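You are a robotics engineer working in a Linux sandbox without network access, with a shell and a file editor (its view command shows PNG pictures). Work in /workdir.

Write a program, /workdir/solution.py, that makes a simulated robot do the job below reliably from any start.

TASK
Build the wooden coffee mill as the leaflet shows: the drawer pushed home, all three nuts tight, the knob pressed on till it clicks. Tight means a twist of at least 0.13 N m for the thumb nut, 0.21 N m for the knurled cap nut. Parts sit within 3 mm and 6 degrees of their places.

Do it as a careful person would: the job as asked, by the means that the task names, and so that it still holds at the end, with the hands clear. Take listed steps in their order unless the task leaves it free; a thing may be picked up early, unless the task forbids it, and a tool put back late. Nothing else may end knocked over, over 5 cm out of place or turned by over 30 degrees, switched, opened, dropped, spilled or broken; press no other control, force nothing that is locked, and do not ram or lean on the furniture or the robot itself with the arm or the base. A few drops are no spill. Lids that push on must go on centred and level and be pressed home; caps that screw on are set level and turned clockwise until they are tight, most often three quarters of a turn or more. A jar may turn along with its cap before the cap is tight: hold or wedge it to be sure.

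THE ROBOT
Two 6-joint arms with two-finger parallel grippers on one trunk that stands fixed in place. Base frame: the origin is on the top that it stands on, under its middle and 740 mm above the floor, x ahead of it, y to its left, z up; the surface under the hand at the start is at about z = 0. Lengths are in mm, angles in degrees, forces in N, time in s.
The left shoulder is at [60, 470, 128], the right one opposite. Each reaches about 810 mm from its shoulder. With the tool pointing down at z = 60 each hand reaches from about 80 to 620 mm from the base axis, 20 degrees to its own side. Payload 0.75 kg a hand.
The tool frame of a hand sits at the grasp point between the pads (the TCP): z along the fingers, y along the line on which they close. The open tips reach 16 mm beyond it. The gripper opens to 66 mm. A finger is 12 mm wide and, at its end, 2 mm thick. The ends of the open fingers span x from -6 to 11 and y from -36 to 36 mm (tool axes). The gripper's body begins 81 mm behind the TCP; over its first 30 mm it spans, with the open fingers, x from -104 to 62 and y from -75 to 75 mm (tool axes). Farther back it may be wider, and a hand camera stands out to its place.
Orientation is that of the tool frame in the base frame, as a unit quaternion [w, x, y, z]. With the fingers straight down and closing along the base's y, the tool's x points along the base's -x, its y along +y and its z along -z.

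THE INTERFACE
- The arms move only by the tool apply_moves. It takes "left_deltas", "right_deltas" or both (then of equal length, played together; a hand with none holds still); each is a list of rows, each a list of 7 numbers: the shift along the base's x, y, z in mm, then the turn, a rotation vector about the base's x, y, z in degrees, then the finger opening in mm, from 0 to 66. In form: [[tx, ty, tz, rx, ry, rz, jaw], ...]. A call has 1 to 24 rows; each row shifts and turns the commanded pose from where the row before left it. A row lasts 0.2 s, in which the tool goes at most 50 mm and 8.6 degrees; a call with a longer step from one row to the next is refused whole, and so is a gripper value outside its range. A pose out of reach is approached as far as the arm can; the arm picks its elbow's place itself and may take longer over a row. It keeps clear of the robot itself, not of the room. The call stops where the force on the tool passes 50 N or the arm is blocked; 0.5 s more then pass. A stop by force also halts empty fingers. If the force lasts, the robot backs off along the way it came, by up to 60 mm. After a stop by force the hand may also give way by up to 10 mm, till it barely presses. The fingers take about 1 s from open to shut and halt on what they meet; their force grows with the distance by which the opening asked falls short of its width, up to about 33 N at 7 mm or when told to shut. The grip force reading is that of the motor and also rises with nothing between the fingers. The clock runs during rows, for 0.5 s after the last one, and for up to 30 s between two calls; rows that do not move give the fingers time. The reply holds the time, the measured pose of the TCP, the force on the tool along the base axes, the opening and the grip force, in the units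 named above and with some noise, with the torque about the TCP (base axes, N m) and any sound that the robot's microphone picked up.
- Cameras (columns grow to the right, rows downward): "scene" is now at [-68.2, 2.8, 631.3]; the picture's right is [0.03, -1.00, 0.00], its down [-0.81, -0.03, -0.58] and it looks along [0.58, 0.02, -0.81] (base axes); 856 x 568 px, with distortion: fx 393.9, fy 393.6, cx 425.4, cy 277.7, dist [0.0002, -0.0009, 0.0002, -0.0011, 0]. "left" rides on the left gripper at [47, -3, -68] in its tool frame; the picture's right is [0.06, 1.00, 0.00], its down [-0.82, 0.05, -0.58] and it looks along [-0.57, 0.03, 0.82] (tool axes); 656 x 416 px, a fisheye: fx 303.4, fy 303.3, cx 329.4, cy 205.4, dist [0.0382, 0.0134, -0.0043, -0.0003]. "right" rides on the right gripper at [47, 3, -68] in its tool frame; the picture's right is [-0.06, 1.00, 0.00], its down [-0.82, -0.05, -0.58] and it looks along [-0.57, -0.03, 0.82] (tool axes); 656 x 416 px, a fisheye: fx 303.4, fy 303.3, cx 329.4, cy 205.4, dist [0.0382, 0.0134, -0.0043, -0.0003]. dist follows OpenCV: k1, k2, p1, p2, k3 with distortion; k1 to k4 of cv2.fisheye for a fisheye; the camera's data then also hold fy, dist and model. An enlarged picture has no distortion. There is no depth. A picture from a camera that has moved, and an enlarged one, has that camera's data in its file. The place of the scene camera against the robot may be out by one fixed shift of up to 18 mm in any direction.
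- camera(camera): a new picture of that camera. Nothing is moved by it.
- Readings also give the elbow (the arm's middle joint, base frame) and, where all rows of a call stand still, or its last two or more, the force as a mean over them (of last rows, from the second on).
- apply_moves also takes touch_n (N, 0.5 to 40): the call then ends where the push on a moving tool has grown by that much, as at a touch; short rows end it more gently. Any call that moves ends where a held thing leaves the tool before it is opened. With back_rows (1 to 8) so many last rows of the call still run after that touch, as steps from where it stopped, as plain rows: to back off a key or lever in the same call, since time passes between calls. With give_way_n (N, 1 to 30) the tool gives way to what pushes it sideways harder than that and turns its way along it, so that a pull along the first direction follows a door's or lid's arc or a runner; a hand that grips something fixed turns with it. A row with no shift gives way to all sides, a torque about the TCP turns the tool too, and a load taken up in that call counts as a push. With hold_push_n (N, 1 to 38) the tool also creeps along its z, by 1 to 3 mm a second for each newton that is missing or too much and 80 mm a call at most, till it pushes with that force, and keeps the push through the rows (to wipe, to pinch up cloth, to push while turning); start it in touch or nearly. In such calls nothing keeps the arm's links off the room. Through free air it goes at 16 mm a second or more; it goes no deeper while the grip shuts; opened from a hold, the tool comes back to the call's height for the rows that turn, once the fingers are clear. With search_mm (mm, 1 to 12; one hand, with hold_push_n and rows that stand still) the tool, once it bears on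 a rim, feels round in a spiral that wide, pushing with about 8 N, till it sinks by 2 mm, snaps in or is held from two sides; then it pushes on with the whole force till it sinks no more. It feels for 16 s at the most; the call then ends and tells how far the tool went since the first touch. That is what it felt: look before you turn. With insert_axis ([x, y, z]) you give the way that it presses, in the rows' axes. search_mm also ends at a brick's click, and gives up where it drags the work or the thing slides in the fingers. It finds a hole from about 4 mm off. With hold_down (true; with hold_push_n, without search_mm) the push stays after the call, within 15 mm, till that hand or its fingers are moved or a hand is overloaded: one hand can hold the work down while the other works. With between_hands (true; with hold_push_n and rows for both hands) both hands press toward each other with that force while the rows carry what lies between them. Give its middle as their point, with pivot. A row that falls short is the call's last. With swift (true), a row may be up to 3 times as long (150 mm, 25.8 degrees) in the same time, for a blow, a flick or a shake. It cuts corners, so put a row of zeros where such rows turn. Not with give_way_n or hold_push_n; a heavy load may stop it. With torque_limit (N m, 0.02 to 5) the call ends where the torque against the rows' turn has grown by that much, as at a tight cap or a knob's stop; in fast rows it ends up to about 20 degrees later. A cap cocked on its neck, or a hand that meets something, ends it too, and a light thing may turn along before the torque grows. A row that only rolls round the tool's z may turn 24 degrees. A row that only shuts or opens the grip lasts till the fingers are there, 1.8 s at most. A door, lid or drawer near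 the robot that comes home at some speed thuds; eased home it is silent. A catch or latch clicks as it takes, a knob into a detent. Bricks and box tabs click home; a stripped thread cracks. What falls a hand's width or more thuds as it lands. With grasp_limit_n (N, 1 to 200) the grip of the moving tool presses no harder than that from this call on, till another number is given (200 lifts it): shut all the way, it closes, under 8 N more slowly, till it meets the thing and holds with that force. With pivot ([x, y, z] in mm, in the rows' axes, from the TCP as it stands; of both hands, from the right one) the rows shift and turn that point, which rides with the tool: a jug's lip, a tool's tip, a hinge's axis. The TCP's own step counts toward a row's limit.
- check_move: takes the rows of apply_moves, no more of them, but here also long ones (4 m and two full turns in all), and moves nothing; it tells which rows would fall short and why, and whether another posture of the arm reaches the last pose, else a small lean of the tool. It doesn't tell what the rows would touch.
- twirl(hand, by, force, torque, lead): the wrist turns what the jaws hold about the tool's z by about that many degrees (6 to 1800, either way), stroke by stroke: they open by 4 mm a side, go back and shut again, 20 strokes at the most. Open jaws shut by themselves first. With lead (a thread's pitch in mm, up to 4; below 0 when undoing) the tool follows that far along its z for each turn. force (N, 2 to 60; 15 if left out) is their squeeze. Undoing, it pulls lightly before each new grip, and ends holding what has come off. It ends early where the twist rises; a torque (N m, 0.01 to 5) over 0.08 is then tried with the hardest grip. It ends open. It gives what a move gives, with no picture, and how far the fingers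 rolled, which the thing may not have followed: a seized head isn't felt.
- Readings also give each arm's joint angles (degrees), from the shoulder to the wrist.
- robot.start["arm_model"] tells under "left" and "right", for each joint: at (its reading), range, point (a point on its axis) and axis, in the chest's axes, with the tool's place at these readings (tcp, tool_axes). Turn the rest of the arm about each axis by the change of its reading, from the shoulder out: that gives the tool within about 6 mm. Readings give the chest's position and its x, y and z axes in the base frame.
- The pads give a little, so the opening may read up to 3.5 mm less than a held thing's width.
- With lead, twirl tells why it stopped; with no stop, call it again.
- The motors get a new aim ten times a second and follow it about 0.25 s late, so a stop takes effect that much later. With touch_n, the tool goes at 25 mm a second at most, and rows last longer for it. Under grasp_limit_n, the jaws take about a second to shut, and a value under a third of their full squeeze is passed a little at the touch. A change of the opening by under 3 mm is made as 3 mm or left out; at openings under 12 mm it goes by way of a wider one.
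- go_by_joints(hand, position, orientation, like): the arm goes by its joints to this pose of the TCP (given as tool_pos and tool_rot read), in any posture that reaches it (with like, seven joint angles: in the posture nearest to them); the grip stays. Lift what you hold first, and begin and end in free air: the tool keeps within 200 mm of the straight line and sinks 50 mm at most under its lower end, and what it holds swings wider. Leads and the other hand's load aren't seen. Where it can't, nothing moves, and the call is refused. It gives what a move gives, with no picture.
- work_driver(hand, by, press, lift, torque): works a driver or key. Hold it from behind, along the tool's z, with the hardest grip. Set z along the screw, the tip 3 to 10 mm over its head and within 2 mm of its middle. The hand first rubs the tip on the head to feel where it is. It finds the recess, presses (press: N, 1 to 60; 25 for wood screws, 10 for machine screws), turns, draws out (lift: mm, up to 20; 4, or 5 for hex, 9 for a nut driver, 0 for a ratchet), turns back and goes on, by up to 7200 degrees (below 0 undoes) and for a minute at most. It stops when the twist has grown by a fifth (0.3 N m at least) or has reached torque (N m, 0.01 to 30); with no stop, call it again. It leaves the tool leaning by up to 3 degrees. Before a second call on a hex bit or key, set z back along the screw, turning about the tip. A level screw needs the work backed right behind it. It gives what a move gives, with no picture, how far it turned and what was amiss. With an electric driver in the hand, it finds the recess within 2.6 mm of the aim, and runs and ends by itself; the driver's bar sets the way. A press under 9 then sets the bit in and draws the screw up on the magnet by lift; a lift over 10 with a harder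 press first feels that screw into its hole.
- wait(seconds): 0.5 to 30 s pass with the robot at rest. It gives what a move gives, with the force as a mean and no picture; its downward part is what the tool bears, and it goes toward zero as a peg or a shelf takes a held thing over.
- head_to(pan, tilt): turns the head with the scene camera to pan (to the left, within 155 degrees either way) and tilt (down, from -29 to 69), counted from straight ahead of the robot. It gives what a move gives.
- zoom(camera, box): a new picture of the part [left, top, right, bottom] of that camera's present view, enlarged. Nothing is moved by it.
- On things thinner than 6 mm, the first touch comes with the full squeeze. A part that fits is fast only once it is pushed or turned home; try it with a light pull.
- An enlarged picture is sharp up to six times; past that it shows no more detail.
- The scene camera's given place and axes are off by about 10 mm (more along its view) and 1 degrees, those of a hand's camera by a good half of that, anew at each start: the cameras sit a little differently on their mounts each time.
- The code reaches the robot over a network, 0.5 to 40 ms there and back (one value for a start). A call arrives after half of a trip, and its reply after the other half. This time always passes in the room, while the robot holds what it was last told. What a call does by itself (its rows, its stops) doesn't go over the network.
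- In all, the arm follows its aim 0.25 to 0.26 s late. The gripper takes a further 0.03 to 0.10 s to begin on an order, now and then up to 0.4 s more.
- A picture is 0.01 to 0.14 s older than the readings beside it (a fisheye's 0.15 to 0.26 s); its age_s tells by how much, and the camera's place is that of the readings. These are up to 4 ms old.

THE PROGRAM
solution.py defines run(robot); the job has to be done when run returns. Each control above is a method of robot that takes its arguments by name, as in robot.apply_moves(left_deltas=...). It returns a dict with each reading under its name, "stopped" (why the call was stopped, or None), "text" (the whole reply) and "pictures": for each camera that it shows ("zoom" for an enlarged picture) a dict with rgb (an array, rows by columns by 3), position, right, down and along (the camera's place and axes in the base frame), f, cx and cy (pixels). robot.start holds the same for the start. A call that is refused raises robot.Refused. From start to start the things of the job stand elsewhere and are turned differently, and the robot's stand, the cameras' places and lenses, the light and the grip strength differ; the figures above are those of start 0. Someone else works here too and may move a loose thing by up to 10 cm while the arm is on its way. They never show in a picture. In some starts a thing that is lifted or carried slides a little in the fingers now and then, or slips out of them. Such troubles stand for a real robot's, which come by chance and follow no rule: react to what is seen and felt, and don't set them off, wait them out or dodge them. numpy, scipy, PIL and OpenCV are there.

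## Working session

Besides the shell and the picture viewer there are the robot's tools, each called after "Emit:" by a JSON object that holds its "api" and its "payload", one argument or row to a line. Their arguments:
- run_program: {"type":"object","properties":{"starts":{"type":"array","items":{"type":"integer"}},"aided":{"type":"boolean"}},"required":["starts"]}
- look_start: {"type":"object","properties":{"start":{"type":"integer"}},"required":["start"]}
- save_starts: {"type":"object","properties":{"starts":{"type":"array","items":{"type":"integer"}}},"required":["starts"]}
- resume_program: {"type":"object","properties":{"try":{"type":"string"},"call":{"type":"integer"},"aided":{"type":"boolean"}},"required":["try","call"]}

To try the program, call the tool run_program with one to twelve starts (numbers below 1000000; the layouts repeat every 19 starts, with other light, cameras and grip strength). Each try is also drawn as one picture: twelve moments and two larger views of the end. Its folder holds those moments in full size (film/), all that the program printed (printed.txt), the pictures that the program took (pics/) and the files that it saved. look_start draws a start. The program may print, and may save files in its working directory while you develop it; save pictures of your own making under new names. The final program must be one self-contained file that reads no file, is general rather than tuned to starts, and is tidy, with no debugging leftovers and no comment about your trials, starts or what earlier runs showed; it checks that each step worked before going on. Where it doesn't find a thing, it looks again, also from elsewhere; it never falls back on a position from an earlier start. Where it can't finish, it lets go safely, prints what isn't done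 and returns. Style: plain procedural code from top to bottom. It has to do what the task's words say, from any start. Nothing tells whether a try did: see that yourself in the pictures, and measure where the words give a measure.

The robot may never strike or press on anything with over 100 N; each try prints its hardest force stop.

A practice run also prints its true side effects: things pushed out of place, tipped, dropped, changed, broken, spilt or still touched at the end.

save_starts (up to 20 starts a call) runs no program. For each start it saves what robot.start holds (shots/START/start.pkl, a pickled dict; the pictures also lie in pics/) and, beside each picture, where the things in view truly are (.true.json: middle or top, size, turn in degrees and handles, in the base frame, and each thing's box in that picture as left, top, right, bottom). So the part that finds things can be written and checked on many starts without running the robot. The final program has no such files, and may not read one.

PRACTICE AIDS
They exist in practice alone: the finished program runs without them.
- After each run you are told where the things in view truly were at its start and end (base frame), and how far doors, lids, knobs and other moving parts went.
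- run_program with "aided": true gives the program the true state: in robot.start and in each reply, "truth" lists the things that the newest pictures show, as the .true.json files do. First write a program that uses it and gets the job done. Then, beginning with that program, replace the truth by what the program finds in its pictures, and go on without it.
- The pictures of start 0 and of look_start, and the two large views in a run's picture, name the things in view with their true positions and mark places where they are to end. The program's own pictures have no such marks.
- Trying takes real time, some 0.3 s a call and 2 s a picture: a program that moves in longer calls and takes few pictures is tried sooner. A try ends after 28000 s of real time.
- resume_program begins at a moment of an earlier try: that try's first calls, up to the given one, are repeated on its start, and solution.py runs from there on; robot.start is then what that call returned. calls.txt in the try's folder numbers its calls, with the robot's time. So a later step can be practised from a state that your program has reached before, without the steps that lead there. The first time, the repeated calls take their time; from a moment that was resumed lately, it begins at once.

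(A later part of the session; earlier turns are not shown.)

```bash
cd /workdir && cat src/a_head.py src/b_shapes.py src/c_parts.py src/d_fit.py
```

```text
import itertools

import cv2
import numpy as np
from scipy import ndimage, optimize
from scipy.spatial.transform import Rotation

X, Y, Z = np.eye(3)


# ---------------------------------------------------------------- poses (4 x 4 matrices; mm and degrees)

def unit(v):
    v = np.asarray(v, float)
    return v / (np.linalg.norm(v, axis=-1, keepdims=True) + 1e-12)


def pose(place=(0, 0, 0), turn=(0, 0, 0)):
    T = np.eye(4)
    T[:3, :3] = Rotation.from_rotvec(np.array(turn, float), degrees=True).as_matrix()
    T[:3, 3] = place
    return T


def flat(x, y, z, yaw=0.0):
    return pose((x, y, z), (0, 0, yaw))


def inv(T):
    return np.linalg.inv(T)


def carry(T, points):
    points = np.asarray(points, float)
    return points @ T[..., :3, :3].swapaxes(-1, -2) + (T[..., None, :3, 3] if T.ndim > 2 else T[:3, 3])


def nudge(T, step):
    """T shifted by step[:3] and turned about its own origin by the rotation vector step[3:]."""
    out = pose(turn=step[3:]) @ T
    out[:3, 3] = T[:3, 3] + step[:3]
    return out


def gap(A, B):
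    """The step that nudges A onto B."""
    turn = Rotation.from_matrix(B[:3, :3] @ A[:3, :3].T).as_rotvec(degrees=True)
    return np.r_[B[:3, 3] - A[:3, 3], turn]


def lifted(T, height):
    return pose((0, 0, height)) @ T


def lifts(*heights):
    return [pose(height * Z) for height in heights]


def yaw_of(T):
    return np.degrees(np.arctan2(T[1, 0] - T[0, 1], T[0, 0] + T[1, 1]))


def tilt_of(T):
    return np.degrees(np.arccos(np.clip(T[2, 2], -1, 1)))


def wrap(angle, period=360.0):
    return (angle + period / 2) % period - period / 2


def heading(angle):
    a = np.radians(angle)
    return np.stack([np.cos(a), np.sin(a), 0 * a], -1)


def bearing(v):
    return np.degrees(np.arctan2(v[1], v[0]))


def size(v):
    return float(np.linalg.norm(v))


# ---------------------------------------------------------------- solids, their edges, and what hides them
# An edge point is a row of 13 numbers: place, tangent, the normals of the two faces that meet, fillet radius.

SMOOTH = 0.6  # an edge with this fillet or more shows only as an outline


def section(outline, holes=()):
    """A flat shape as a grid of distances from its outline, below zero inside."""
    low = outline.min(0) - 1
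    cell = max(0.15, np.ptp(outline, axis=0).max() / 500)
    mask = np.zeros(np.ceil((outline.max(0) + 1 - low) / cell).astype(int)[::-1] + 1, np.uint8)
    for shape, value in [(outline, 1)] + [(hole, 0) for hole in holes]:
        cv2.fillPoly(mask, [np.round((shape - low) / cell * 16).astype(np.int32)], value, shift=4)
    outside, inside = (cv2.distanceTransform(m, cv2.DIST_L2, 5) for m in (1 - mask, mask))
    return (outside - inside + 1) * cell, low, cell


def solid(edges, at, spacing, **shape):
    edges = np.vstack(edges)
    dots = edges[::max(1, round(3 / spacing)), :3]
    return dict(edges=edges, at=at, spacing=spacing, dots=dots, **shape)


def straight_edge(a, b, face1, face2, fillet, spacing):
    n = int(size(b - a) / spacing + 0.63)
    points = a + (np.arange(n)[:, None] + 0.5) / max(n, 1) * (b - a)
    return np.hstack([points, np.tile(np.r_[unit(b - a), face1, face2, fillet], (n, 1))])


def side_normals(shape):
    """The outward normal of each side of a counter-clockwise shape."""
    sides = unit(np.roll(shape, -1, 0) - shape)
    return np.c_[sides[:, 1], -sides[:, 0]]


def polygon(radii, count, start=0.0, at=(0, 0)):
    """Corners round a point; the radii repeat count times."""
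    radii = np.tile(radii, count)
    return heading(start + np.arange(len(radii)) * 360 / len(radii))[:, :2] * radii[:, None] + at


def lathe(corners, at=np.eye(4), spacing=1.0):
    """A turned solid from its corners (radius, height and, if any, fillet), counter-clockwise."""
    corners = np.array([(*corner, 0)[:3] for corner in corners], float)
    profile, normals, edges = corners[:, :2], side_normals(corners[:, :2]), []
    for i, (r, z, fillet) in enumerate(corners):
        if r > 0:
            n = max(10, int(2 * np.pi * r / spacing + 0.63))
            out = heading(np.arange(n) * 360 / n)
            faces = [out * nr + Z * nz for nr, nz in (normals[i - 1], normals[i])]
            edges.append(np.hstack([out * r + Z * z, np.cross(Z, out), *faces, np.full((n, 1), fillet)]))
    radius = profile[:, 0].max()
    return solid(edges, at, spacing, profile=profile, bevel=0.0,
                 section=section(np.where(profile[:, :1] > 0, profile, profile - [1, 0])),
                 low=np.array([-radius, -radius, profile[:, 1].min()]),
                 high=np.array([radius, radius, profile[:, 1].max()]))


def prism(outline, z0, z1, at=np.eye(4), holes=(), fillet=0.0, bevel=0.0, spacing=1.0):
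    """An upright solid on a counter-clockwise outline; a bevel cuts its upper and lower edges."""
    outline, holes, edges = np.array(outline, float), [np.array(hole, float)[::-1] for hole in holes], []
    for shape in [outline] + holes:
        normals = np.pad(side_normals(shape), ((0, 0), (0, 1)))
        before = np.roll(normals, 1, 0)
        bend = (normals * before).sum(1, keepdims=True)
        full = np.pad(shape, ((0, 0), (0, 1)))
        cut = full - bevel * (normals + before) / (1 + bend)
        for i, normal in enumerate(normals):
            j = (i + 1) % len(shape)
            for z, up in ((z0, -Z), (z1, Z)):
                slope = unit(normal + up) if bevel else normal
                edges.append(straight_edge(cut[i] + z * Z, cut[j] + z * Z, slope, up, fillet, spacing))
                if bevel:
                    level = z * Z - bevel * up
                    edges.append(straight_edge(full[i] + level, full[j] + level, normal, slope, 0, spacing))
            edges.append(straight_edge(full[i] + (z0 + bevel) * Z, full[i] + (z1 - bevel) * Z, before[i], normal,
                                       fillet if bend[i] < 0.3 else SMOOTH, spacing))
    return solid(edges, at, spacing, section=section(outline, holes), bevel=bevel,
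                 low=np.r_[outline.min(0), z0], high=np.r_[outline.max(0), z1])


def rectangle(x0, x1, y0, y1):
    return [(x0, y0), (x1, y0), (x1, y1), (x0, y1)]


def box(x0, x1, y0, y1, z0, z1, **options):
    return prism(rectangle(x0, x1, y0, y1), z0, z1, **options)


def placed(solids, T):
    return [dict(body, at=T @ body['at']) for body in solids]


def distance(body, points):
    """How far points, given in a solid's own frame, are from it; below zero inside."""
    field, low, cell = body['section']
    turned = 'profile' in body
    plane = np.stack([np.hypot(points[..., 0], points[..., 1]), points[..., 2]], -1) if turned else points[..., :2]
    grid = (plane - low) / cell
    near = np.clip(np.round(grid), 0, np.array(field.shape[::-1]) - 1)
    flat_way = field[near[..., 1].astype(int), near[..., 0].astype(int)]
    flat_way = np.where(flat_way > 0, np.hypot(flat_way, np.linalg.norm(grid - near, axis=-1) * cell), flat_way)
    if turned:
        return flat_way
    up = np.maximum(body['low'][2] - points[..., 2], points[..., 2] - body['high'][2])
    return np.where((flat_way > 0) & (up > 0), np.hypot(flat_way, up), np.maximum(flat_way, up))


def clearance(solids, poses, others, enough=25.0):
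    """For each pose of the solids, how far they stay from the others, up to what is enough."""
    room = np.full(len(poses), enough)
    middles = np.array([carry(other['at'], (other['low'] + other['high']) / 2) for other in others])
    radii = np.array([size(other['high'] - other['low']) / 2 for other in others])
    for body in solids:
        at, radius = poses @ body['at'], size(body['high'] - body['low']) / 2
        middle = carry(at, [(body['low'] + body['high']) / 2])
        close = np.linalg.norm(middle - middles, axis=-1) < radius + radii + enough
        for k in np.flatnonzero(close.any(0)):
            other, which = others[k], np.flatnonzero(close[:, k] & (room > -3))
            which = which[distance(other, carry(inv(other['at']), middle[which, 0])) < radius + room[which]]
            if len(which):
                between = inv(other['at']) @ at[which]
                room[which] = np.minimum.reduce([room[which], distance(other, carry(between, body['dots'])).min(1),
                                                 distance(body, carry(inv(between), other['dots'])).min(1)])
    return room


def all_dots(solids):
    return np.vstack([carry(body['at'], body['dots']) for body in solids])


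def flanks(body, eye):
    """The lines along which a turned solid curves out of sight."""
    lines = []
    profile = body['profile']
    for (r0, z0), (r1, z1) in zip(profile, np.roll(profile, -1, 0)):
        if z1 - z0 > 0.01 and r0 + r1 > 0:
            c = (r0 + (r1 - r0) / (z1 - z0) * (eye[2] - z0)) / (size(eye[:2]) + 1e-9)
            if abs(c) < 0.99:
                for side in (-1, 1):
                    out = heading(bearing(eye) + side * np.degrees(np.arccos(c)))
                    lines.append(straight_edge(out * r0 + Z * z0, out * r1 + Z * z1, unit(eye), -unit(eye), 0,
                                               body['spacing']))
    return lines


def edge_points(solids, eye):
    """For each edge point: its corner, where it shows on its fillet, its tangent, and whether it can show."""
    out = []
    for body in solids:
        at = body['at']
        own_eye = carry(inv(at), eye)
        rows = np.vstack([body['edges']] + (flanks(body, own_eye) if 'profile' in body and 'plain' not in body else []))
        corner, tangent, face1, face2, fillet = np.split(rows, [3, 6, 9, 12], 1)
        sight = own_eye - corner
        front1, front2 = (face1 * sight).sum(1) > 0, (face2 * sight).sum(1) > 0
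        graze = unit(np.cross(tangent, sight))
        graze *= np.sign((graze * (face1 + face2)).sum(1, keepdims=True))
        inset = (face1 + face2) / np.maximum(1 + (face1 * face2).sum(1, keepdims=True), 0.1)
        shown = corner + fillet * (np.where((front1 != front2)[:, None], graze, unit(face1 + face2)) - inset)
        shows = (front1 != front2) | (front1 & (fillet[:, 0] < SMOOTH))
        out.append((carry(at, corner), carry(at, shown), tangent @ at[:3, :3].T, shows))
    return [np.concatenate(column) for column in zip(*out)]


def hidden(solids, points, eye):
    """Which of the points have a solid between them and the eye."""
    out = np.zeros(len(points), bool)
    for body in solids:
        back = inv(body['at'])
        start = carry(back, points)
        way = carry(back, eye) - start
        way[np.abs(way) < 1e-9] = 1e-9
        a, b = (body['low'] + 0.15 - start) / way, (body['high'] - 0.15 - start) / way
        enter, leave = np.maximum(np.minimum(a, b).max(1), 0), np.minimum(np.maximum(a, b).min(1), 1)
        rays = np.flatnonzero((leave > enter) & ~out)
        if len(rays):
            share = enter[rays, None] + (leave - enter)[rays, None] * np.linspace(0, 1, 28)
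            depth = distance(body, start[rays, None] + share[..., None] * way[rays, None])
            out[rays] = depth.min(1) < -0.12 - 0.3 * body['bevel']
    return out

# ---------------------------------------------------------------- the mill's parts, the other things, the hand
# A part's own frame lies on its axis, at its underside, as it sits in the mill. The case's front faces its -y.

def plain(body, bore=0.0):
    """A solid whose edges don't show, but for those of a bore within this radius."""
    return dict(body, edges=body['edges'][np.hypot(*body['edges'][:, :2].T) < bore], plain=True)


POSTS = (-50, 50)
CRANK_ARM = 80.0
KNOB_HEIGHT = 38.2
CASE_WALLS = [(-60, -56), (-30.6, -56), (-28.8, -53), (-28.8, 40), (28.8, 40), (28.8, -53), (30.6, -56), (60, -56),
              (60, 56), (-60, 56)]
COGS = polygon([18, 18, 15.9, 15.9], 10, -4.5)
SHAPES = {
    'case': [box(-68, 68, -64, 64, 0, 12, spacing=2, fillet=3.5), prism(CASE_WALLS, 12, 50, spacing=2),
             box(-60, 60, -56, 56, 50, 74, spacing=2), box(-63, 63, -59, 59, 74, 80, spacing=2, fillet=2.5),
             box(-25, 25, -56.3, -56, 56, 68, spacing=2),
             lathe([(4.2, 80), (26.9, 80), (26.9, 96), (24.8, 96), (23.3, 94), (23.3, 88), (5.4, 88), (4.2, 86.8)],
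                   spacing=1.5)]
    + [lathe([(0, 80), (5.9, 80), (5.9, 136, 1), (2.9, 136), (2.9, 154.7), (1.6, 156), (0, 156)], flat(x, 0, 0))
       for x in POSTS],
    'drawer': [prism(rectangle(-28, 28, 0, 94), 0, 36.2, holes=[rectangle(-24.3, 24.3, 3.5, 90.3)], fillet=1.2,
                     spacing=1.5),
               plain(box(-27, 27, 1, 93, 0, 4, spacing=3)), box(-29, 29, -8, 0, 0, 40.2, fillet=1.5, spacing=1.5),
               lathe([(0, 8), (5.8, 8), (5.8, 16.7), (9.7, 19, 0.6), (9.7, 30.1, 1.5), (0, 30.1)],
                     pose((0, 0, 20.3), (90, 0, 0)))],
    'shaft': [lathe([(0, 0), (4, 0), (4, 7), (15, 7), (8, 25), (6, 25), (6, 87.6), (5.55, 88.1), (0, 88.1)]),
              prism(polygon([4.68], 6, 30), 86, 100.1, bevel=0.84, spacing=0.7),
              lathe([(0, 100), (2.95, 100), (2.95, 109.6), (1.6, 111), (0, 111)], spacing=0.7)],
    'ring': [lathe([(16, 0), (22.95, 0), (22.95, 18.9), (17.95, 18.9), (12.75, 11.85)])]
    + [box(-3.85, 3.85, a, b, 0.75, 6.6, fillet=0.5, spacing=0.5) for a, b in ((22, 26.6), (-26.6, -22))],
    'hopper': [lathe([(27.45, 0), (30.8, 0), (30.8, 19.4), (38.8, 29.3), (38.8, 49.3, 0.8), (35.6, 49.3), (35.6, 29.4),
                      (27.45, 19.3)], spacing=1.5)],
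    'bridge': [lathe([(6.3, 0), (12.95, 0, 0.8), (12.95, 10.1, 0.8), (6.3, 10.1)])]
    + [lathe([(3.5, 0), (9.95, 0, 0.8), (9.95, 10.1, 0.8), (3.5, 10.1)], flat(x, 0, 0)) for x in POSTS]
    + [box(a, b, -6.7, 6.7, 0, 9.7, fillet=0.8) for a, b in ((-44, -9), (9, 44))],
    'thumb nut': [prism(polygon([11.5, 11.18, 10.83, 11.18], 12), 0, 13.1, bevel=0.5, spacing=0.7),
                  plain(lathe([(3.23, 0), (5, 0), (5, 13.1), (3.23, 13.1)], spacing=0.5), 4)],
    'collar': [lathe([(6.4, 1), (7.4, 0), (9.9, 0), (10.4, 0.5), (10.4, 12.5), (9.9, 13), (7.4, 13), (6.4, 12)],
                     spacing=0.7)],
    'wheel': [prism(COGS, 0, 9, holes=[COGS * 0.36], bevel=0.5, spacing=0.7)],
    'crank': [lathe([(6, 0, 1), (10.95, 0, 1), (10.95, 13.2, 1), (6, 13.2, 1)]),
              plain(prism(polygon([7.5], 6, 30), 0, 13.2, holes=[polygon([4.85], 6, 30)], spacing=0.7), 5.2),
              box(10, 78, -5.85, 5.85, 0.5, 8.9, fillet=1.5),
              lathe([(0, 0.3), (9.9, 0.3, 1), (9.9, 9, 1), (3.5, 9), (3.5, 24.2), (2.5, 25.2), (0, 25.2)],
                    flat(CRANK_ARM, 0, 0), spacing=0.7)],
    'cap nut': [prism(polygon([12.1, 11.78, 11.4, 11.78], 12), 0, 11, bevel=0.5, spacing=0.7),
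                lathe([(0, 11), (11.15, 11), (9.15, 15.9, SMOOTH), (3.9, 19.3, SMOOTH), (0, 19.4)], spacing=0.7)],
    'knob': [lathe([(3.8, 17), (3.8, 1), (4.8, 0), (11.8, 0), (12.4, 0.6), (12.4, 18), (14.8, 25.2, 3), (14.8, 32.1),
                    (8.9, 38.2), (0, 38.2), (0, 17)])],
    'block': [lathe([(4.4, 0), (27.8, 0, 0.5), (27.8, 16, 0.5), (4.4, 16)], spacing=1.5)],
    'leaflet': [box(-222, 222, -10, 312, -5, 0, at=pose(turn=(63, 0, 0)), spacing=4)],
}

# The straight edges of the finger on the tool's +y side, with its pad at y = 0.
FINGER_EDGES = np.array([
    [(7.65, -0.11, 16.25), (-2.23, -0.11, 15.8)], [(7.65, -0.11, 16.25), (15.09, 4.05, -23.44)],
    [(-2.23, -0.11, 15.8), (-24.7, 6.13, -45.3)], [(7.65, 1.62, 16.25), (15.17, 19.66, -23.44)],
    [(1.24, 1.62, -0.7), (4.9, 3.7, -20.55)], [(1.24, 1.62, -0.7), (-3.49, 3.7, -20.94)]])
TIP = np.array([2.7, 0, 16.0])


def finger_solids(side):
    """One finger as wedges that widen toward its root, with its pad at y = 0."""
    wedges = []
    for near, far, x0, x1 in ((0, 4, -3.5, 8.3), (4, 12, -6.5, 10), (12, 24, -11, 12.5), (24, 42, -18, 16),
                              (42, 62, -25, 20), (62, 97, -35, 30)):
        back = [min(1.8 + 0.45 * v, 42) for v in (near, far)]
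        outline = [(0, 16 - far), (back[1], 16 - far), (back[0], 16 - near), (0, 16 - near)]
        outline = [(side * y, z) for y, z in outline][::side]
        wedges.append(prism(outline, x0, x1, at=pose(turn=120 * unit([1, 1, 1])), spacing=3 + far / 20))
    return wedges


def finger_screen(side):
    """A plate through one finger that hides from the hand's camera what that finger hides."""
    back, far = (a + (b - a) * 80 / (a[2] - b[2]) for a, b in FINGER_EDGES[[3, 2]] * [1, side, 1])
    corners = np.array([(8.3, 0.3 * side, 16.8), back + X, far - X, (-2.9, -0.5 * side, 16.6)])
    at = pose(corners[0])
    normal = unit(np.cross(back - corners[0], far - corners[0]))
    at[:3, :3] = np.array([unit(back - corners[0]), np.cross(normal, unit(back - corners[0])), normal]).T
    return prism(carry(inv(at), corners)[:, :2], -0.4, 0.4, at=at, spacing=10)


FINGERS = {side: finger_solids(side) for side in (-1, 1)}
SCREENS = {side: [finger_screen(side)] for side in (-1, 1)}
PALM = [box(-36, 36, -78, 78, -135, -81, spacing=8), box(-108, -36, -30, 30, -165, -81, spacing=10),
        box(34, 66, -18, 18, -110, -56, spacing=6), lathe([(0, -245), (48, -245), (48, -135), (0, -135)], spacing=15)]
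FOREARM = [lathe([(0, z), (34, z), (34, z + 35), (34, z + 70), (0, z + 70)], spacing=12) for z in (-90, -160, -230)]


def pair(fingers, opening):
    return [body for side in (-1, 1) for body in placed(fingers[side], pose((0, side * opening / 2, 0)))]


def hand_solids(opening):
    return pair(FINGERS, opening) + PALM

# ---------------------------------------------------------------- pictures, and fitting solids to their edges

def as_view(picture):
    """A picture with its camera. 'at' is the camera's pose: x to the right, y down, z along the view."""
    at = pose(picture['position'])
    at[:3, :3] = Rotation.from_matrix(np.array([picture[k] for k in ('right', 'down', 'along')]).T).as_matrix()
    rgb = np.asarray(picture['rgb'])
    return dict(at=at, rgb=rgb, tone=np.sqrt(rgb.astype(np.float32) + 4), f=picture['f'],
                centre=np.array([picture['cx'], picture['cy']]), layers={}, screens=[],
                fisheye=picture['dist'] if picture.get('model') == 'fisheye' else None)


def project(view, points):
    p = carry(inv(view['at']), points)
    if view['fisheye'] is None:
        return p[..., :2] / np.maximum(p[..., 2:], 1e-3) * view['f'] + view['centre']
    r = np.hypot(p[..., :1], p[..., 1:2]) + 1e-9
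    a = np.minimum(np.arctan2(r, p[..., 2:]), 1.5)
    return p[..., :2] / r * a * np.polyval(list(view['fisheye'])[::-1] + [1], a * a) * view['f'] + view['centre']


def rays_through(view, pixels):
    """The directions in which these pixels look."""
    p = (np.asarray(pixels, float) - view['centre']) / view['f']
    if view['fisheye'] is not None:
        a = r = np.linalg.norm(p, axis=-1, keepdims=True) + 1e-9
        for _ in range(5):
            a = r / np.polyval(list(view['fisheye'])[::-1] + [1], a * a)
        p = p / r * np.tan(np.minimum(a, 1.5))
    return unit(np.concatenate([p, np.ones_like(p[..., :1])], -1)) @ view['at'][:3, :3].T


def in_frame(view, pixels, margin=3):
    height, width = view['rgb'].shape[:2]
    inside = (pixels > margin).all(-1) & (pixels < np.array([width, height]) - 1 - margin).all(-1)
    if view['fisheye'] is not None:
        inside &= np.linalg.norm(pixels - view['centre'], axis=-1) < 335
    return inside


def pixels_per_mm(view, point):
    across = unit(np.cross(point - view['at'][:3, 3], view['at'][:3, 1]))
    return size(project(view, point + across) - project(view, point))


def sample(image, pixels):
    """The image's values at these places."""
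    places = pixels.reshape(-1, 2).astype(np.float32)
    padded = np.zeros((len(places) // 1024 + 1, 1024, 2), np.float32)
    padded.reshape(-1, 2)[:len(places)] = places
    values = cv2.remap(image, padded, None, cv2.INTER_LINEAR, borderMode=cv2.BORDER_REPLICATE)
    return values.reshape(padded.size // 2, -1)[:len(places)].reshape(pixels.shape[:-1] + image.shape[2:])


def edge_layer(view, blur):
    """Per pixel, at this blur: the edge's strength and its doubled direction, and the strength of mere grain."""
    blur = 2 ** (round(2 * np.log2(max(blur, 1.0))) / 2)
    if blur not in view['layers']:
        soft = cv2.GaussianBlur(view['tone'], (0, 0), blur)
        gx, gy = (cv2.Sobel(soft, cv2.CV_32F, dx, 1 - dx, ksize=1) * (blur * 1.25) for dx in (1, 0))
        xx, yy, xy = (gx * gx).mean(2), (gy * gy).mean(2), (gx * gy).mean(2)
        grain = max(0.12, 3.0 * float(np.sqrt(np.percentile((xx + yy)[::3, ::3], 35))))
        view['layers'][blur] = np.dstack([xx + yy, xx - yy, 2 * xy]), grain
    return view['layers'][blur]


def visible_edges(solids, T, view, others=()):
    """Edge points and tangents, in the solids' own frame, that this view shows when they stand at T."""
    eye = view['at'][:3, 3]
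    corners, points, tangents, shows = edge_points(solids, carry(inv(T), eye))
    keep = np.flatnonzero(shows & in_frame(view, project(view, carry(T, points))))
    keep = keep[~hidden(placed(solids, T) + list(others) + view['screens'], carry(T, corners[keep]), eye)]
    return points[keep], tangents[keep]


def edge_pixels(view, T, points, tangents):
    pixels = project(view, carry(T, points))
    along = unit(project(view, carry(T, points + 0.1 * tangents)) - pixels)
    return pixels, np.stack([-along[..., 1], along[..., 0]], -1)


def across(values, normals):
    """From edge_layer's values: the squared strength across the normals less that along the edge."""
    nx, ny = normals[..., 0], normals[..., 1]
    return values[..., 1] * (nx * nx - ny * ny) + values[..., 2] * 2 * nx * ny


def agreement(view, pixels, normals, blur):
    """Near 1 where the picture has an edge of the expected direction, about 0 in clutter or on a blank."""
    layer, grain = edge_layer(view, blur)
    values = sample(layer, pixels)
    return across(values, normals) / (values[..., 0] + 4 * grain ** 2) * in_frame(view, pixels, 0)


def nearest_edges(view, pixels, normals, reach):
    """How far along each normal the likeliest edge lies, and how much it counts."""
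    layer, grain = edge_layer(view, reach / 6)
    steps = np.linspace(-1, 1, 25) * max(reach, 3.0)
    values = sample(layer, pixels[:, None] + steps[:, None] * normals[:, None])
    strength = np.sqrt(np.maximum(across(values, normals[:, None]), 0))
    before, middle, after = strength[:, :-2], strength[:, 1:-1], strength[:, 2:]
    clear = middle ** 2 / (values[:, 1:-1, 0] + grain ** 2)
    merit = ((middle >= before) & (middle > after)) * clear * middle ** 0.3 * np.exp(-2 * (steps[1:-1] / steps[-1]) ** 2)
    pick = np.arange(len(pixels)), merit.argmax(1)
    between = (after[pick] - before[pick]) / (2 * (2 * middle[pick] - before[pick] - after[pick]) + 1e-9)
    weight = (merit[pick] > 0) * clear[pick] ** 2 * middle[pick] / (middle[pick] + 3 * grain)
    return steps[1:-1][pick[1]] + np.clip(between, -1, 1) * (steps[1] - steps[0]), weight


def refine(solids, T, views, spread, others=(), reaches=(2.5, 1.6, 1.0, 0.6, 0.4)):
    """Moves T until the solids' edges lie on the pictures' edges.

    spread says how far each of the six freedoms may lie from T; reaches are the search widths in mm.
    Returns the pose and the share of edge points that found an edge; it is low if those all run one way.
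    """
    guess, stiff = T, np.diag(1 / np.array(spread, float) ** 2)
    for reach in reaches:
        edges = [visible_edges(solids, T, view, others) for view in views]
        for _ in range(3):
            found = []
            for view, (points, tangents) in zip(views, edges):
                if len(points):
                    scale = pixels_per_mm(view, carry(T, points.mean(0)))
                    pixels, normals = edge_pixels(view, T, points, tangents)
                    miss, weight = nearest_edges(view, pixels, normals, reach * scale)
                    moved = [project(view, carry(nudge(T, 0.01 * step), points)) - pixels for step in np.eye(6)]
                    found.append(((np.array(moved) * normals).sum(2).T / 0.01, miss, weight,
                                  np.full(len(miss), max(reach * scale, 3.0) / 3), normals))
            if not found:
                return T, 0.0
            rows, misses, weights, widths, normals = map(np.concatenate, zip(*found))
            step = np.zeros(6)
            for _ in range(4):
                trust = weights / (1 + ((misses - rows @ step) / widths) ** 2) ** 2
                weighted = rows.T * trust / (2 * widths) ** 2
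                step = np.linalg.solve(weighted @ rows + stiff, weighted @ misses + stiff @ gap(T, guess))
            T = nudge(T, step)
    return T, np.sqrt(abs(np.linalg.det(normals.T * trust @ normals)) / max(np.linalg.det(normals.T @ normals), 100))
```

```bash
cd /workdir && cat src/e_arm.py src/f_move.py
```

```text
# ---------------------------------------------------------------- the arms
# Joint angles: the arm's bearing, the upper arm's lean, the elbow's bend, forearm roll, wrist bend, wrist roll.

HANDS = ('left', 'right')
LOWEST, HIGHEST = np.array([-170, -60, 26, -100, 14, -168]), np.array([170, 76, 158, 100, 122, 168])
STIFFNESS = np.array([0.75, 4.6, 4.0, 0.18, 0.65, 0.18])  # N m a degree
STILL = np.zeros(6)
state = {}


def ask(control, **arguments):
    reply = getattr(state['robot'], control)(**arguments)
    if 'left_tool_pos' in reply:
        state['reading'] = reply
    sounds = ''.join(line for line in reply['text'].split('\n') if 'heard' in line)
    state['clicked'] |= 'snap' in sounds or 'click' in sounds
    return reply


def reading(hand, name):
    return state['reading'][f'{hand}_{name}']


def learn_arms(start):
    state.update(shoulder={}, offsets={}, command={}, slack={}, jaw={}, lens={}, mount={})
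    for hand in HANDS:
        model = start['arm_model'][hand]
        shoulder, elbow, wrist, tool = np.array([model['point'][i] for i in (1, 3, 5)] + [model['tcp']])
        state['links'] = size(elbow - shoulder), size(wrist - elbow), size(tool - wrist)
        state['shoulder'][hand] = shoulder + start['chest position']
        state['offsets'][hand] = np.zeros(9)  # of the six joints, and of the shoulder's place
        state['jaw'][hand] = 66.0


def euler(axes, angles):
    angles = np.stack(angles, -1)
    matrices = Rotation.from_euler(axes, angles.reshape(-1, len(axes)), degrees=True).as_matrix()
    return matrices.reshape(angles.shape[:-1] + (3, 3))


def arm_pose(hand, angles, offsets=np.zeros(9)):
    """The tool's pose at these joint readings."""
    q = np.moveaxis(angles + offsets[:6], -1, 0)
    upper, fore = euler('ZY', (q[0], q[1])), euler('ZY', (q[0], q[1] + q[2]))
    T = np.zeros(upper.shape[:-2] + (4, 4)) + np.eye(4)
    T[..., :3, :3] = fore @ euler('ZYZ', q[3:])
    links = sum(length * link[..., :3, 2] for length, link in zip(state['links'], (upper, fore, T)))
    T[..., :3, 3] = state['shoulder'][hand] + offsets[6:] + links
    return T


def arm_angles(hand, T, offsets=np.zeros(9)):
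    """The joint readings at which the tool has this pose."""
    upper, fore, last = state['links']
    x, y, z = np.moveaxis(T[..., :3, 3] - last * T[..., :3, 2] - state['shoulder'][hand] - offsets[6:], -1, 0)
    bend = np.arccos(np.clip((x * x + y * y + z * z - upper ** 2 - fore ** 2) / (2 * upper * fore), -1, 1))
    lean = np.arctan2(np.hypot(x, y), z) - np.arctan2(fore * np.sin(bend), upper + fore * np.cos(bend))
    q = np.degrees([np.arctan2(y, x), lean, bend])
    W = euler('ZY', (q[0], q[1] + q[2])).swapaxes(-1, -2) @ T[..., :3, :3]
    wrist = [np.arctan2(W[..., 1, 2], W[..., 0, 2]), np.arccos(np.clip(W[..., 2, 2], -1, 1)),
             np.arctan2(W[..., 2, 1], -W[..., 2, 0])]
    return np.moveaxis(np.concatenate([q, np.degrees(wrist)]), 0, -1) - offsets[:6]


def angles_now(hand):
    T = pose(reading(hand, 'tool_pos'))
    T[:3, :3] = Rotation.from_quat(np.roll(reading(hand, 'tool_rot'), -1)).as_matrix()
    return arm_angles(hand, T)


def angles_for(hand, T):
    return arm_angles(hand, T, state['offsets'][hand])


def tool_at(hand, angles):
    return arm_pose(hand, angles, state['offsets'][hand])


def tool_now(hand):
    return tool_at(hand, angles_now(hand))


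def within_reach(angles):
    return ((angles > LOWEST) & (angles < HIGHEST)).all(-1)


def pointing(place, yaw=0.0, pitch=0.0):
    """The fingers down, the camera looking toward yaw; pitch swings the fingers that way too."""
    return flat(*place, yaw) @ pose(turn=(0, 180 - pitch, 0))


def stretch(angles):
    """How far the wrist is out from the shoulder."""
    return np.sin(np.radians([angles[1], angles[1] + angles[2]])) @ state['links'][:2]


def sag(angles):
    """How far each joint hangs beyond its command."""
    return np.array([0, max(stretch(angles) - 140, 0) / 310, 0.55, 0, 0, 0])


def friction(angles):
    """How far each joint trails its command."""
    return np.array([0.1, max(stretch(angles) - 40, 150) / 550, 0.45, 0.13, 0.14, 0.1])


def relax(hand):
    """Takes all push out of the arm: it gets a known command under which it stays where it is."""
    angles = angles_now(hand)
    state['slack'][hand] = np.zeros(6)
    state['command'][hand] = T = arm_pose(hand, angles - sag(angles))
    try:
        ask('go_by_joints', hand=hand, position=T[:3, 3].tolist(), like=list(reading(hand, 'joint angles')),
            orientation=np.roll(Rotation.from_matrix(T[:3, :3]).as_quat(), 1).tolist())
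    except state['robot'].Refused:
        state['command'][hand] = arm_pose(hand, angles)


def play(hand, rows, **options):
    """Plays rows of any number. A stop takes the push out of both arms."""
    for first in range(0, len(rows), 24):
        deltas = [[*map(float, row), float(state['jaw'][hand])] for row in rows[first:first + 24]]
        reply = ask('apply_moves', **{hand + '_deltas': deltas}, **options)
        for row in rows[first:first + 24]:
            state['command'][hand] = nudge(state['command'][hand], row)
        if reply['stopped'] or 'out of reach' in reply['text']:
            for either in HANDS:
                relax(either)
            if 'left the tool' in reply['text'] and held_by(hand):
                raise Failed(f'the {held_by(hand)} slipped from the fingers')
            break
    return reply


def command_angles(hand, commands):
    """Takes the command through these joint angles."""
    poses, rows = [state['command'][hand], *arm_pose(hand, np.array(commands))], []
    for A, B in zip(poses, poses[1:]):
        move = gap(A, B)
        parts = int(max(size(move[:3]) / 49, size(move[3:]) / 8.5)) + 1
        rows += [move / parts] * parts
    return play(hand, rows + [STILL])


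def follow(hand, way, step=40.0, keep=1.0):
    """Takes the arm from the first of these joint angles through the others, and takes up its slack as it goes.

    keep is the share that stays, from row to row, of what the command is ahead beyond the slack.
    """
    commands, slack = [], state['slack'][hand]
    ahead = arm_angles(hand, state['command'][hand]) + sag(way[0]) - slack - way[0]
    for a, b in zip(way, way[1:]):
        poses = arm_pose(hand, np.linspace(a, b, 7))
        moves = np.array([gap(A, B) for A, B in zip(poses, poses[1:])])
        longest = max(np.linalg.norm(moves[:, :3], axis=1).max() / step, np.linalg.norm(moves[:, 3:], axis=1).max() / 7.5)
        count = int(6 * longest) + 1
        for angles in np.linspace(a, b, count + 1)[1:]:
            slack, ahead = np.clip(slack + 3 * (b - a) / count, -friction(angles), friction(angles)), keep * ahead
            commands.append(angles - sag(angles) + slack + ahead)
    state['slack'][hand] = slack
    return command_angles(hand, commands)


def bear_down(hand, angles, force):
    """Sets the command so that the joints, standing at these angles, press the fingertips straight down."""
    heights = carry(tool_at(hand, angles + np.vstack([np.zeros(6), 0.1 * np.eye(6)])), [TIP])[:, 0, 2]
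    torques = force * np.degrees(heights[0] - heights[1:]) / 100
    start = arm_angles(hand, state['command'][hand])
    return command_angles(hand, np.linspace(start, angles - sag(angles) + torques / STIFFNESS, 4)[1:])


def roll(hand, angle, step=23.5, **options):
    """Turns the last joint alone; clockwise as seen from behind the hand."""
    count = int(abs(angle) / step) + 1
    return play(hand, [np.r_[0, 0, 0, state['command'][hand][:3, 2] * angle / count]] * count + [STILL], **options)
# ---------------------------------------------------------------- where things are, and moving among them
# things[name] has its kind and one of: at (on the table), seat (in the case's frame), held (the hand, and the pose in
# its tool's frame), near (the point where it got lost).

things = {}
TABLE = [box(-1000, 1000, -1000, 1000, -200, 0, spacing=500)]
ROBOT = [body for y in (-470, 470) for body in (
    prism(polygon([108], 8, 22.5), 0, 24, flat(60, y, 0), spacing=6), box(-140, 0, y - 50, y + 50, 0, 75, spacing=8),
    lathe([(0, 0), (64, 0), (64, 165), (0, 165)], flat(60, y, 0), spacing=8))]
ROBOT += [lathe([(0, 0), (54, 0), (54, 8), (49, 8), (49, 50), (42, 75), (0, 75)], spacing=6),
          lathe([(0, 0), *[(25, z) for z in range(0, 621, 20)], (0, 620)], pose((0, 0, 40), (0, -19, 0)), spacing=8)]


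class Failed(Exception):
    """A step could not be done."""


def place_of(name):
    thing = things[name]
    if 'seat' in thing:
        return things['case']['at'] @ thing['seat']
    if 'held' in thing:
        return tool_now(thing['held'][0]) @ thing['held'][1]
    return thing.get('at')


def note_place(name, **where):
    things[name] = dict(kind=things[name]['kind'], **where)


def note_lost(name):
    note_place(name, near=place_of(name)[:3, 3])


def shape_of(name):
    return SHAPES[things[name]['kind']]


def solids_around(*but):
    """Everything that stands on the table or sits in the mill."""
    return [body for name, thing in things.items() if name not in but and ('at' in thing or 'seat' in thing)
            for body in placed(shape_of(name), place_of(name))]


def held_by(hand):
    return next((name for name, thing in things.items() if thing.get('held', [None])[0] == hand), None)


def opening_of(hand):
    return max(reading(hand, 'finger_gap'), state['jaw'][hand])


def other(hand):
    return HANDS[1 - HANDS.index(hand)]


def missing(names):
    return [name for name in names if place_of(name) is None]


def obstacles(hand):
    """What the hand has to keep clear of. A part that isn't found yet may stand anywhere on the table."""
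    level = 100 if missing(['shaft']) else 40 if missing(SEATS) else 0
    return (solids_around() + ROBOT + placed(TABLE, pose(level * Z))
            + placed(hand_solids(opening_of(other(hand))), tool_now(other(hand))))


def forearm_room(hand, poses, others, enough):
    """How far the forearm stays from the others, for each pose of the tool."""
    angles, wrists = angles_for(hand, poses), poses @ pose(-state['links'][2] * Z)
    wrists[:, :3, :3] = euler('ZY', (angles[:, 0], angles[:, 1] + angles[:, 2]))
    return clearance(FOREARM, wrists, others, enough)


def raised(hand, angles, height, radius=np.inf):
    """The same pose at least this high, drawn in toward the shoulder as far as that needs, and to within the radius."""
    T = tool_at(hand, angles)
    T[2, 3] = max(T[2, 3], height)
    inward = unit((state['shoulder'][hand] - T[:3, 3]) * [1, 1, 0])
    T[:3, 3] += max(stretch(angles) - radius, 0) * inward
    while angles_for(hand, T)[2] < min(angles[2], 35) - 1:
        T[:3, 3] += 5 * inward
    found = angles_for(hand, T)
    found[5] = angles[5] + wrap(found[5] - angles[5])
    return np.clip(found, np.minimum(LOWEST, angles), np.maximum(HIGHEST, angles))


def route(hand, goal):
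    """Joint angles from here to the goal: the lowest way up, across and down that keeps clear of everything."""
    start, name = angles_now(hand), held_by(hand)
    moving = hand_solids(opening_of(hand)) + (placed(shape_of(name), things[name]['held'][1]) if name else [])
    others, ways = obstacles(hand), []
    lowest = min(tool_at(hand, angles)[2, 3] for angles in (start, goal))
    for radius, height in itertools.product((np.inf, 320, 240), (0, *np.arange(lowest + 20, 400, 30))):
        way = [start, raised(hand, start, height), raised(hand, start, height, radius),
               raised(hand, goal, height, radius), raised(hand, goal, height), goal]
        way = way[:1] + [b for a, b in zip(way, way[1:]) if size(b - a) > 0.01 or b is goal]
        samples = np.vstack([np.linspace(a, b, int(np.abs(b - a).max() / 2.5) + 2) for a, b in zip(way, way[1:])])
        poses = tool_at(hand, samples)
        room = np.minimum(clearance(moving, poses, others, 35.0), forearm_room(hand, poses, others, 35.0))
        need = 30.0
        for end in (0, -1):
            need = np.minimum(need, room[end] - 2 + 0.2 * np.linalg.norm(poses[:, :3, 3] - poses[end, :3, 3], axis=1))
        if (room >= need).all():
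            return way
        if (room > np.minimum(need - 5, 3)).all():
            ways.append(((room - need).min(), way))
    if not ways:
        raise Failed(f'the {hand} arm finds no way')
    return max(ways, key=lambda entry: entry[0])[1]


def travel(hand, T):
    """Takes the tool through free air to about this pose."""
    for _ in range(3):
        way = route(hand, angles_for(hand, T))
        reply = follow(hand, way, 30.0 if held_by(hand) else 42.0, keep=0.6)
        miss = gap(tool_now(hand), T)
        if not reply['stopped'] and size(miss[:3]) < 25 and size(miss[3:]) < 8:
            return
    raise Failed(f'the {hand} arm does not get through')


def glide(hand, T, step=15.0):
    """Moves the tool to this pose on a straight line, by so many mm a row."""
    start = tool_now(hand)
    move = gap(start, T)
    count = int(max(size(move[:3]) / step, size(move[3:]) / 5)) + 1
    way = angles_for(hand, np.array([nudge(start, move * k / count) for k in range(count + 1)]))
    way[:, 5] = np.clip(np.unwrap(way[:, 5], period=360), LOWEST[5] - 4, HIGHEST[5] + 4)
    return follow(hand, way)


def settle(hand, T, direction=Z, within=0.7, tries=5):
    """Corrects the tool's pose until it lies on the line through T that has this direction."""
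    for _ in range(tries):
        miss = gap(tool_now(hand), T)
        along = miss[:3] @ direction
        if size(miss[:3] - along * direction) < within and abs(along) < 2.5 and size(miss[3:]) < 1:
            break
        glide(hand, pose(-np.clip(along, -1.5, 1.5) * direction) @ T, 5.0)


def creep(hand, T, direction, within=1.0, longest=12.0, give=7.0):
    """Closes in on T along the direction in ever shorter steps, and keeps to the line meanwhile.

    The arm is a spring: where it is held up by so many mm, it eases off again. Returns how far it is short.
    """
    def short():
        return (T[:3, 3] - tool_now(hand)[:3, 3]) @ direction

    lag = 0.0
    for _ in range(40):
        before = short()
        if before < within:
            break
        step = min(longest, max(0.7 * before, min(before, 3.0), lag / 2))
        stopped = glide(hand, pose((step - before) * direction) @ T, max(step / 3, 1.5))['stopped']
        lag = max(0.0, lag + step - before + short())
        if stopped or lag > give and before - short() < 0.3 * step:
            relax(hand)
            break
    return short()


def rise(hand, height, direction=Z):
    """Moves the tool straight away by at least this much."""
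    goal = pose((height + 3) * direction) @ tool_now(hand)
    for _ in range(4):
        if (goal[:3, 3] - tool_now(hand)[:3, 3]) @ direction > 6:
            glide(hand, goal, 8.0)


def back_off(hand, length):
    rise(hand, length, -tool_now(hand)[:3, 2])


def set_jaw(hand, opening, **options):
    state['jaw'][hand] = float(np.clip(opening, 0, 66))
    return play(hand, [STILL] * 3, **options)


def park(hand):
    T = pointing(state['shoulder'][hand] * [1, 1, 0] + [260, 0, 230], 0, 10)
    if size(gap(tool_now(hand), T)[:3]) > 40:
        travel(hand, T)
```

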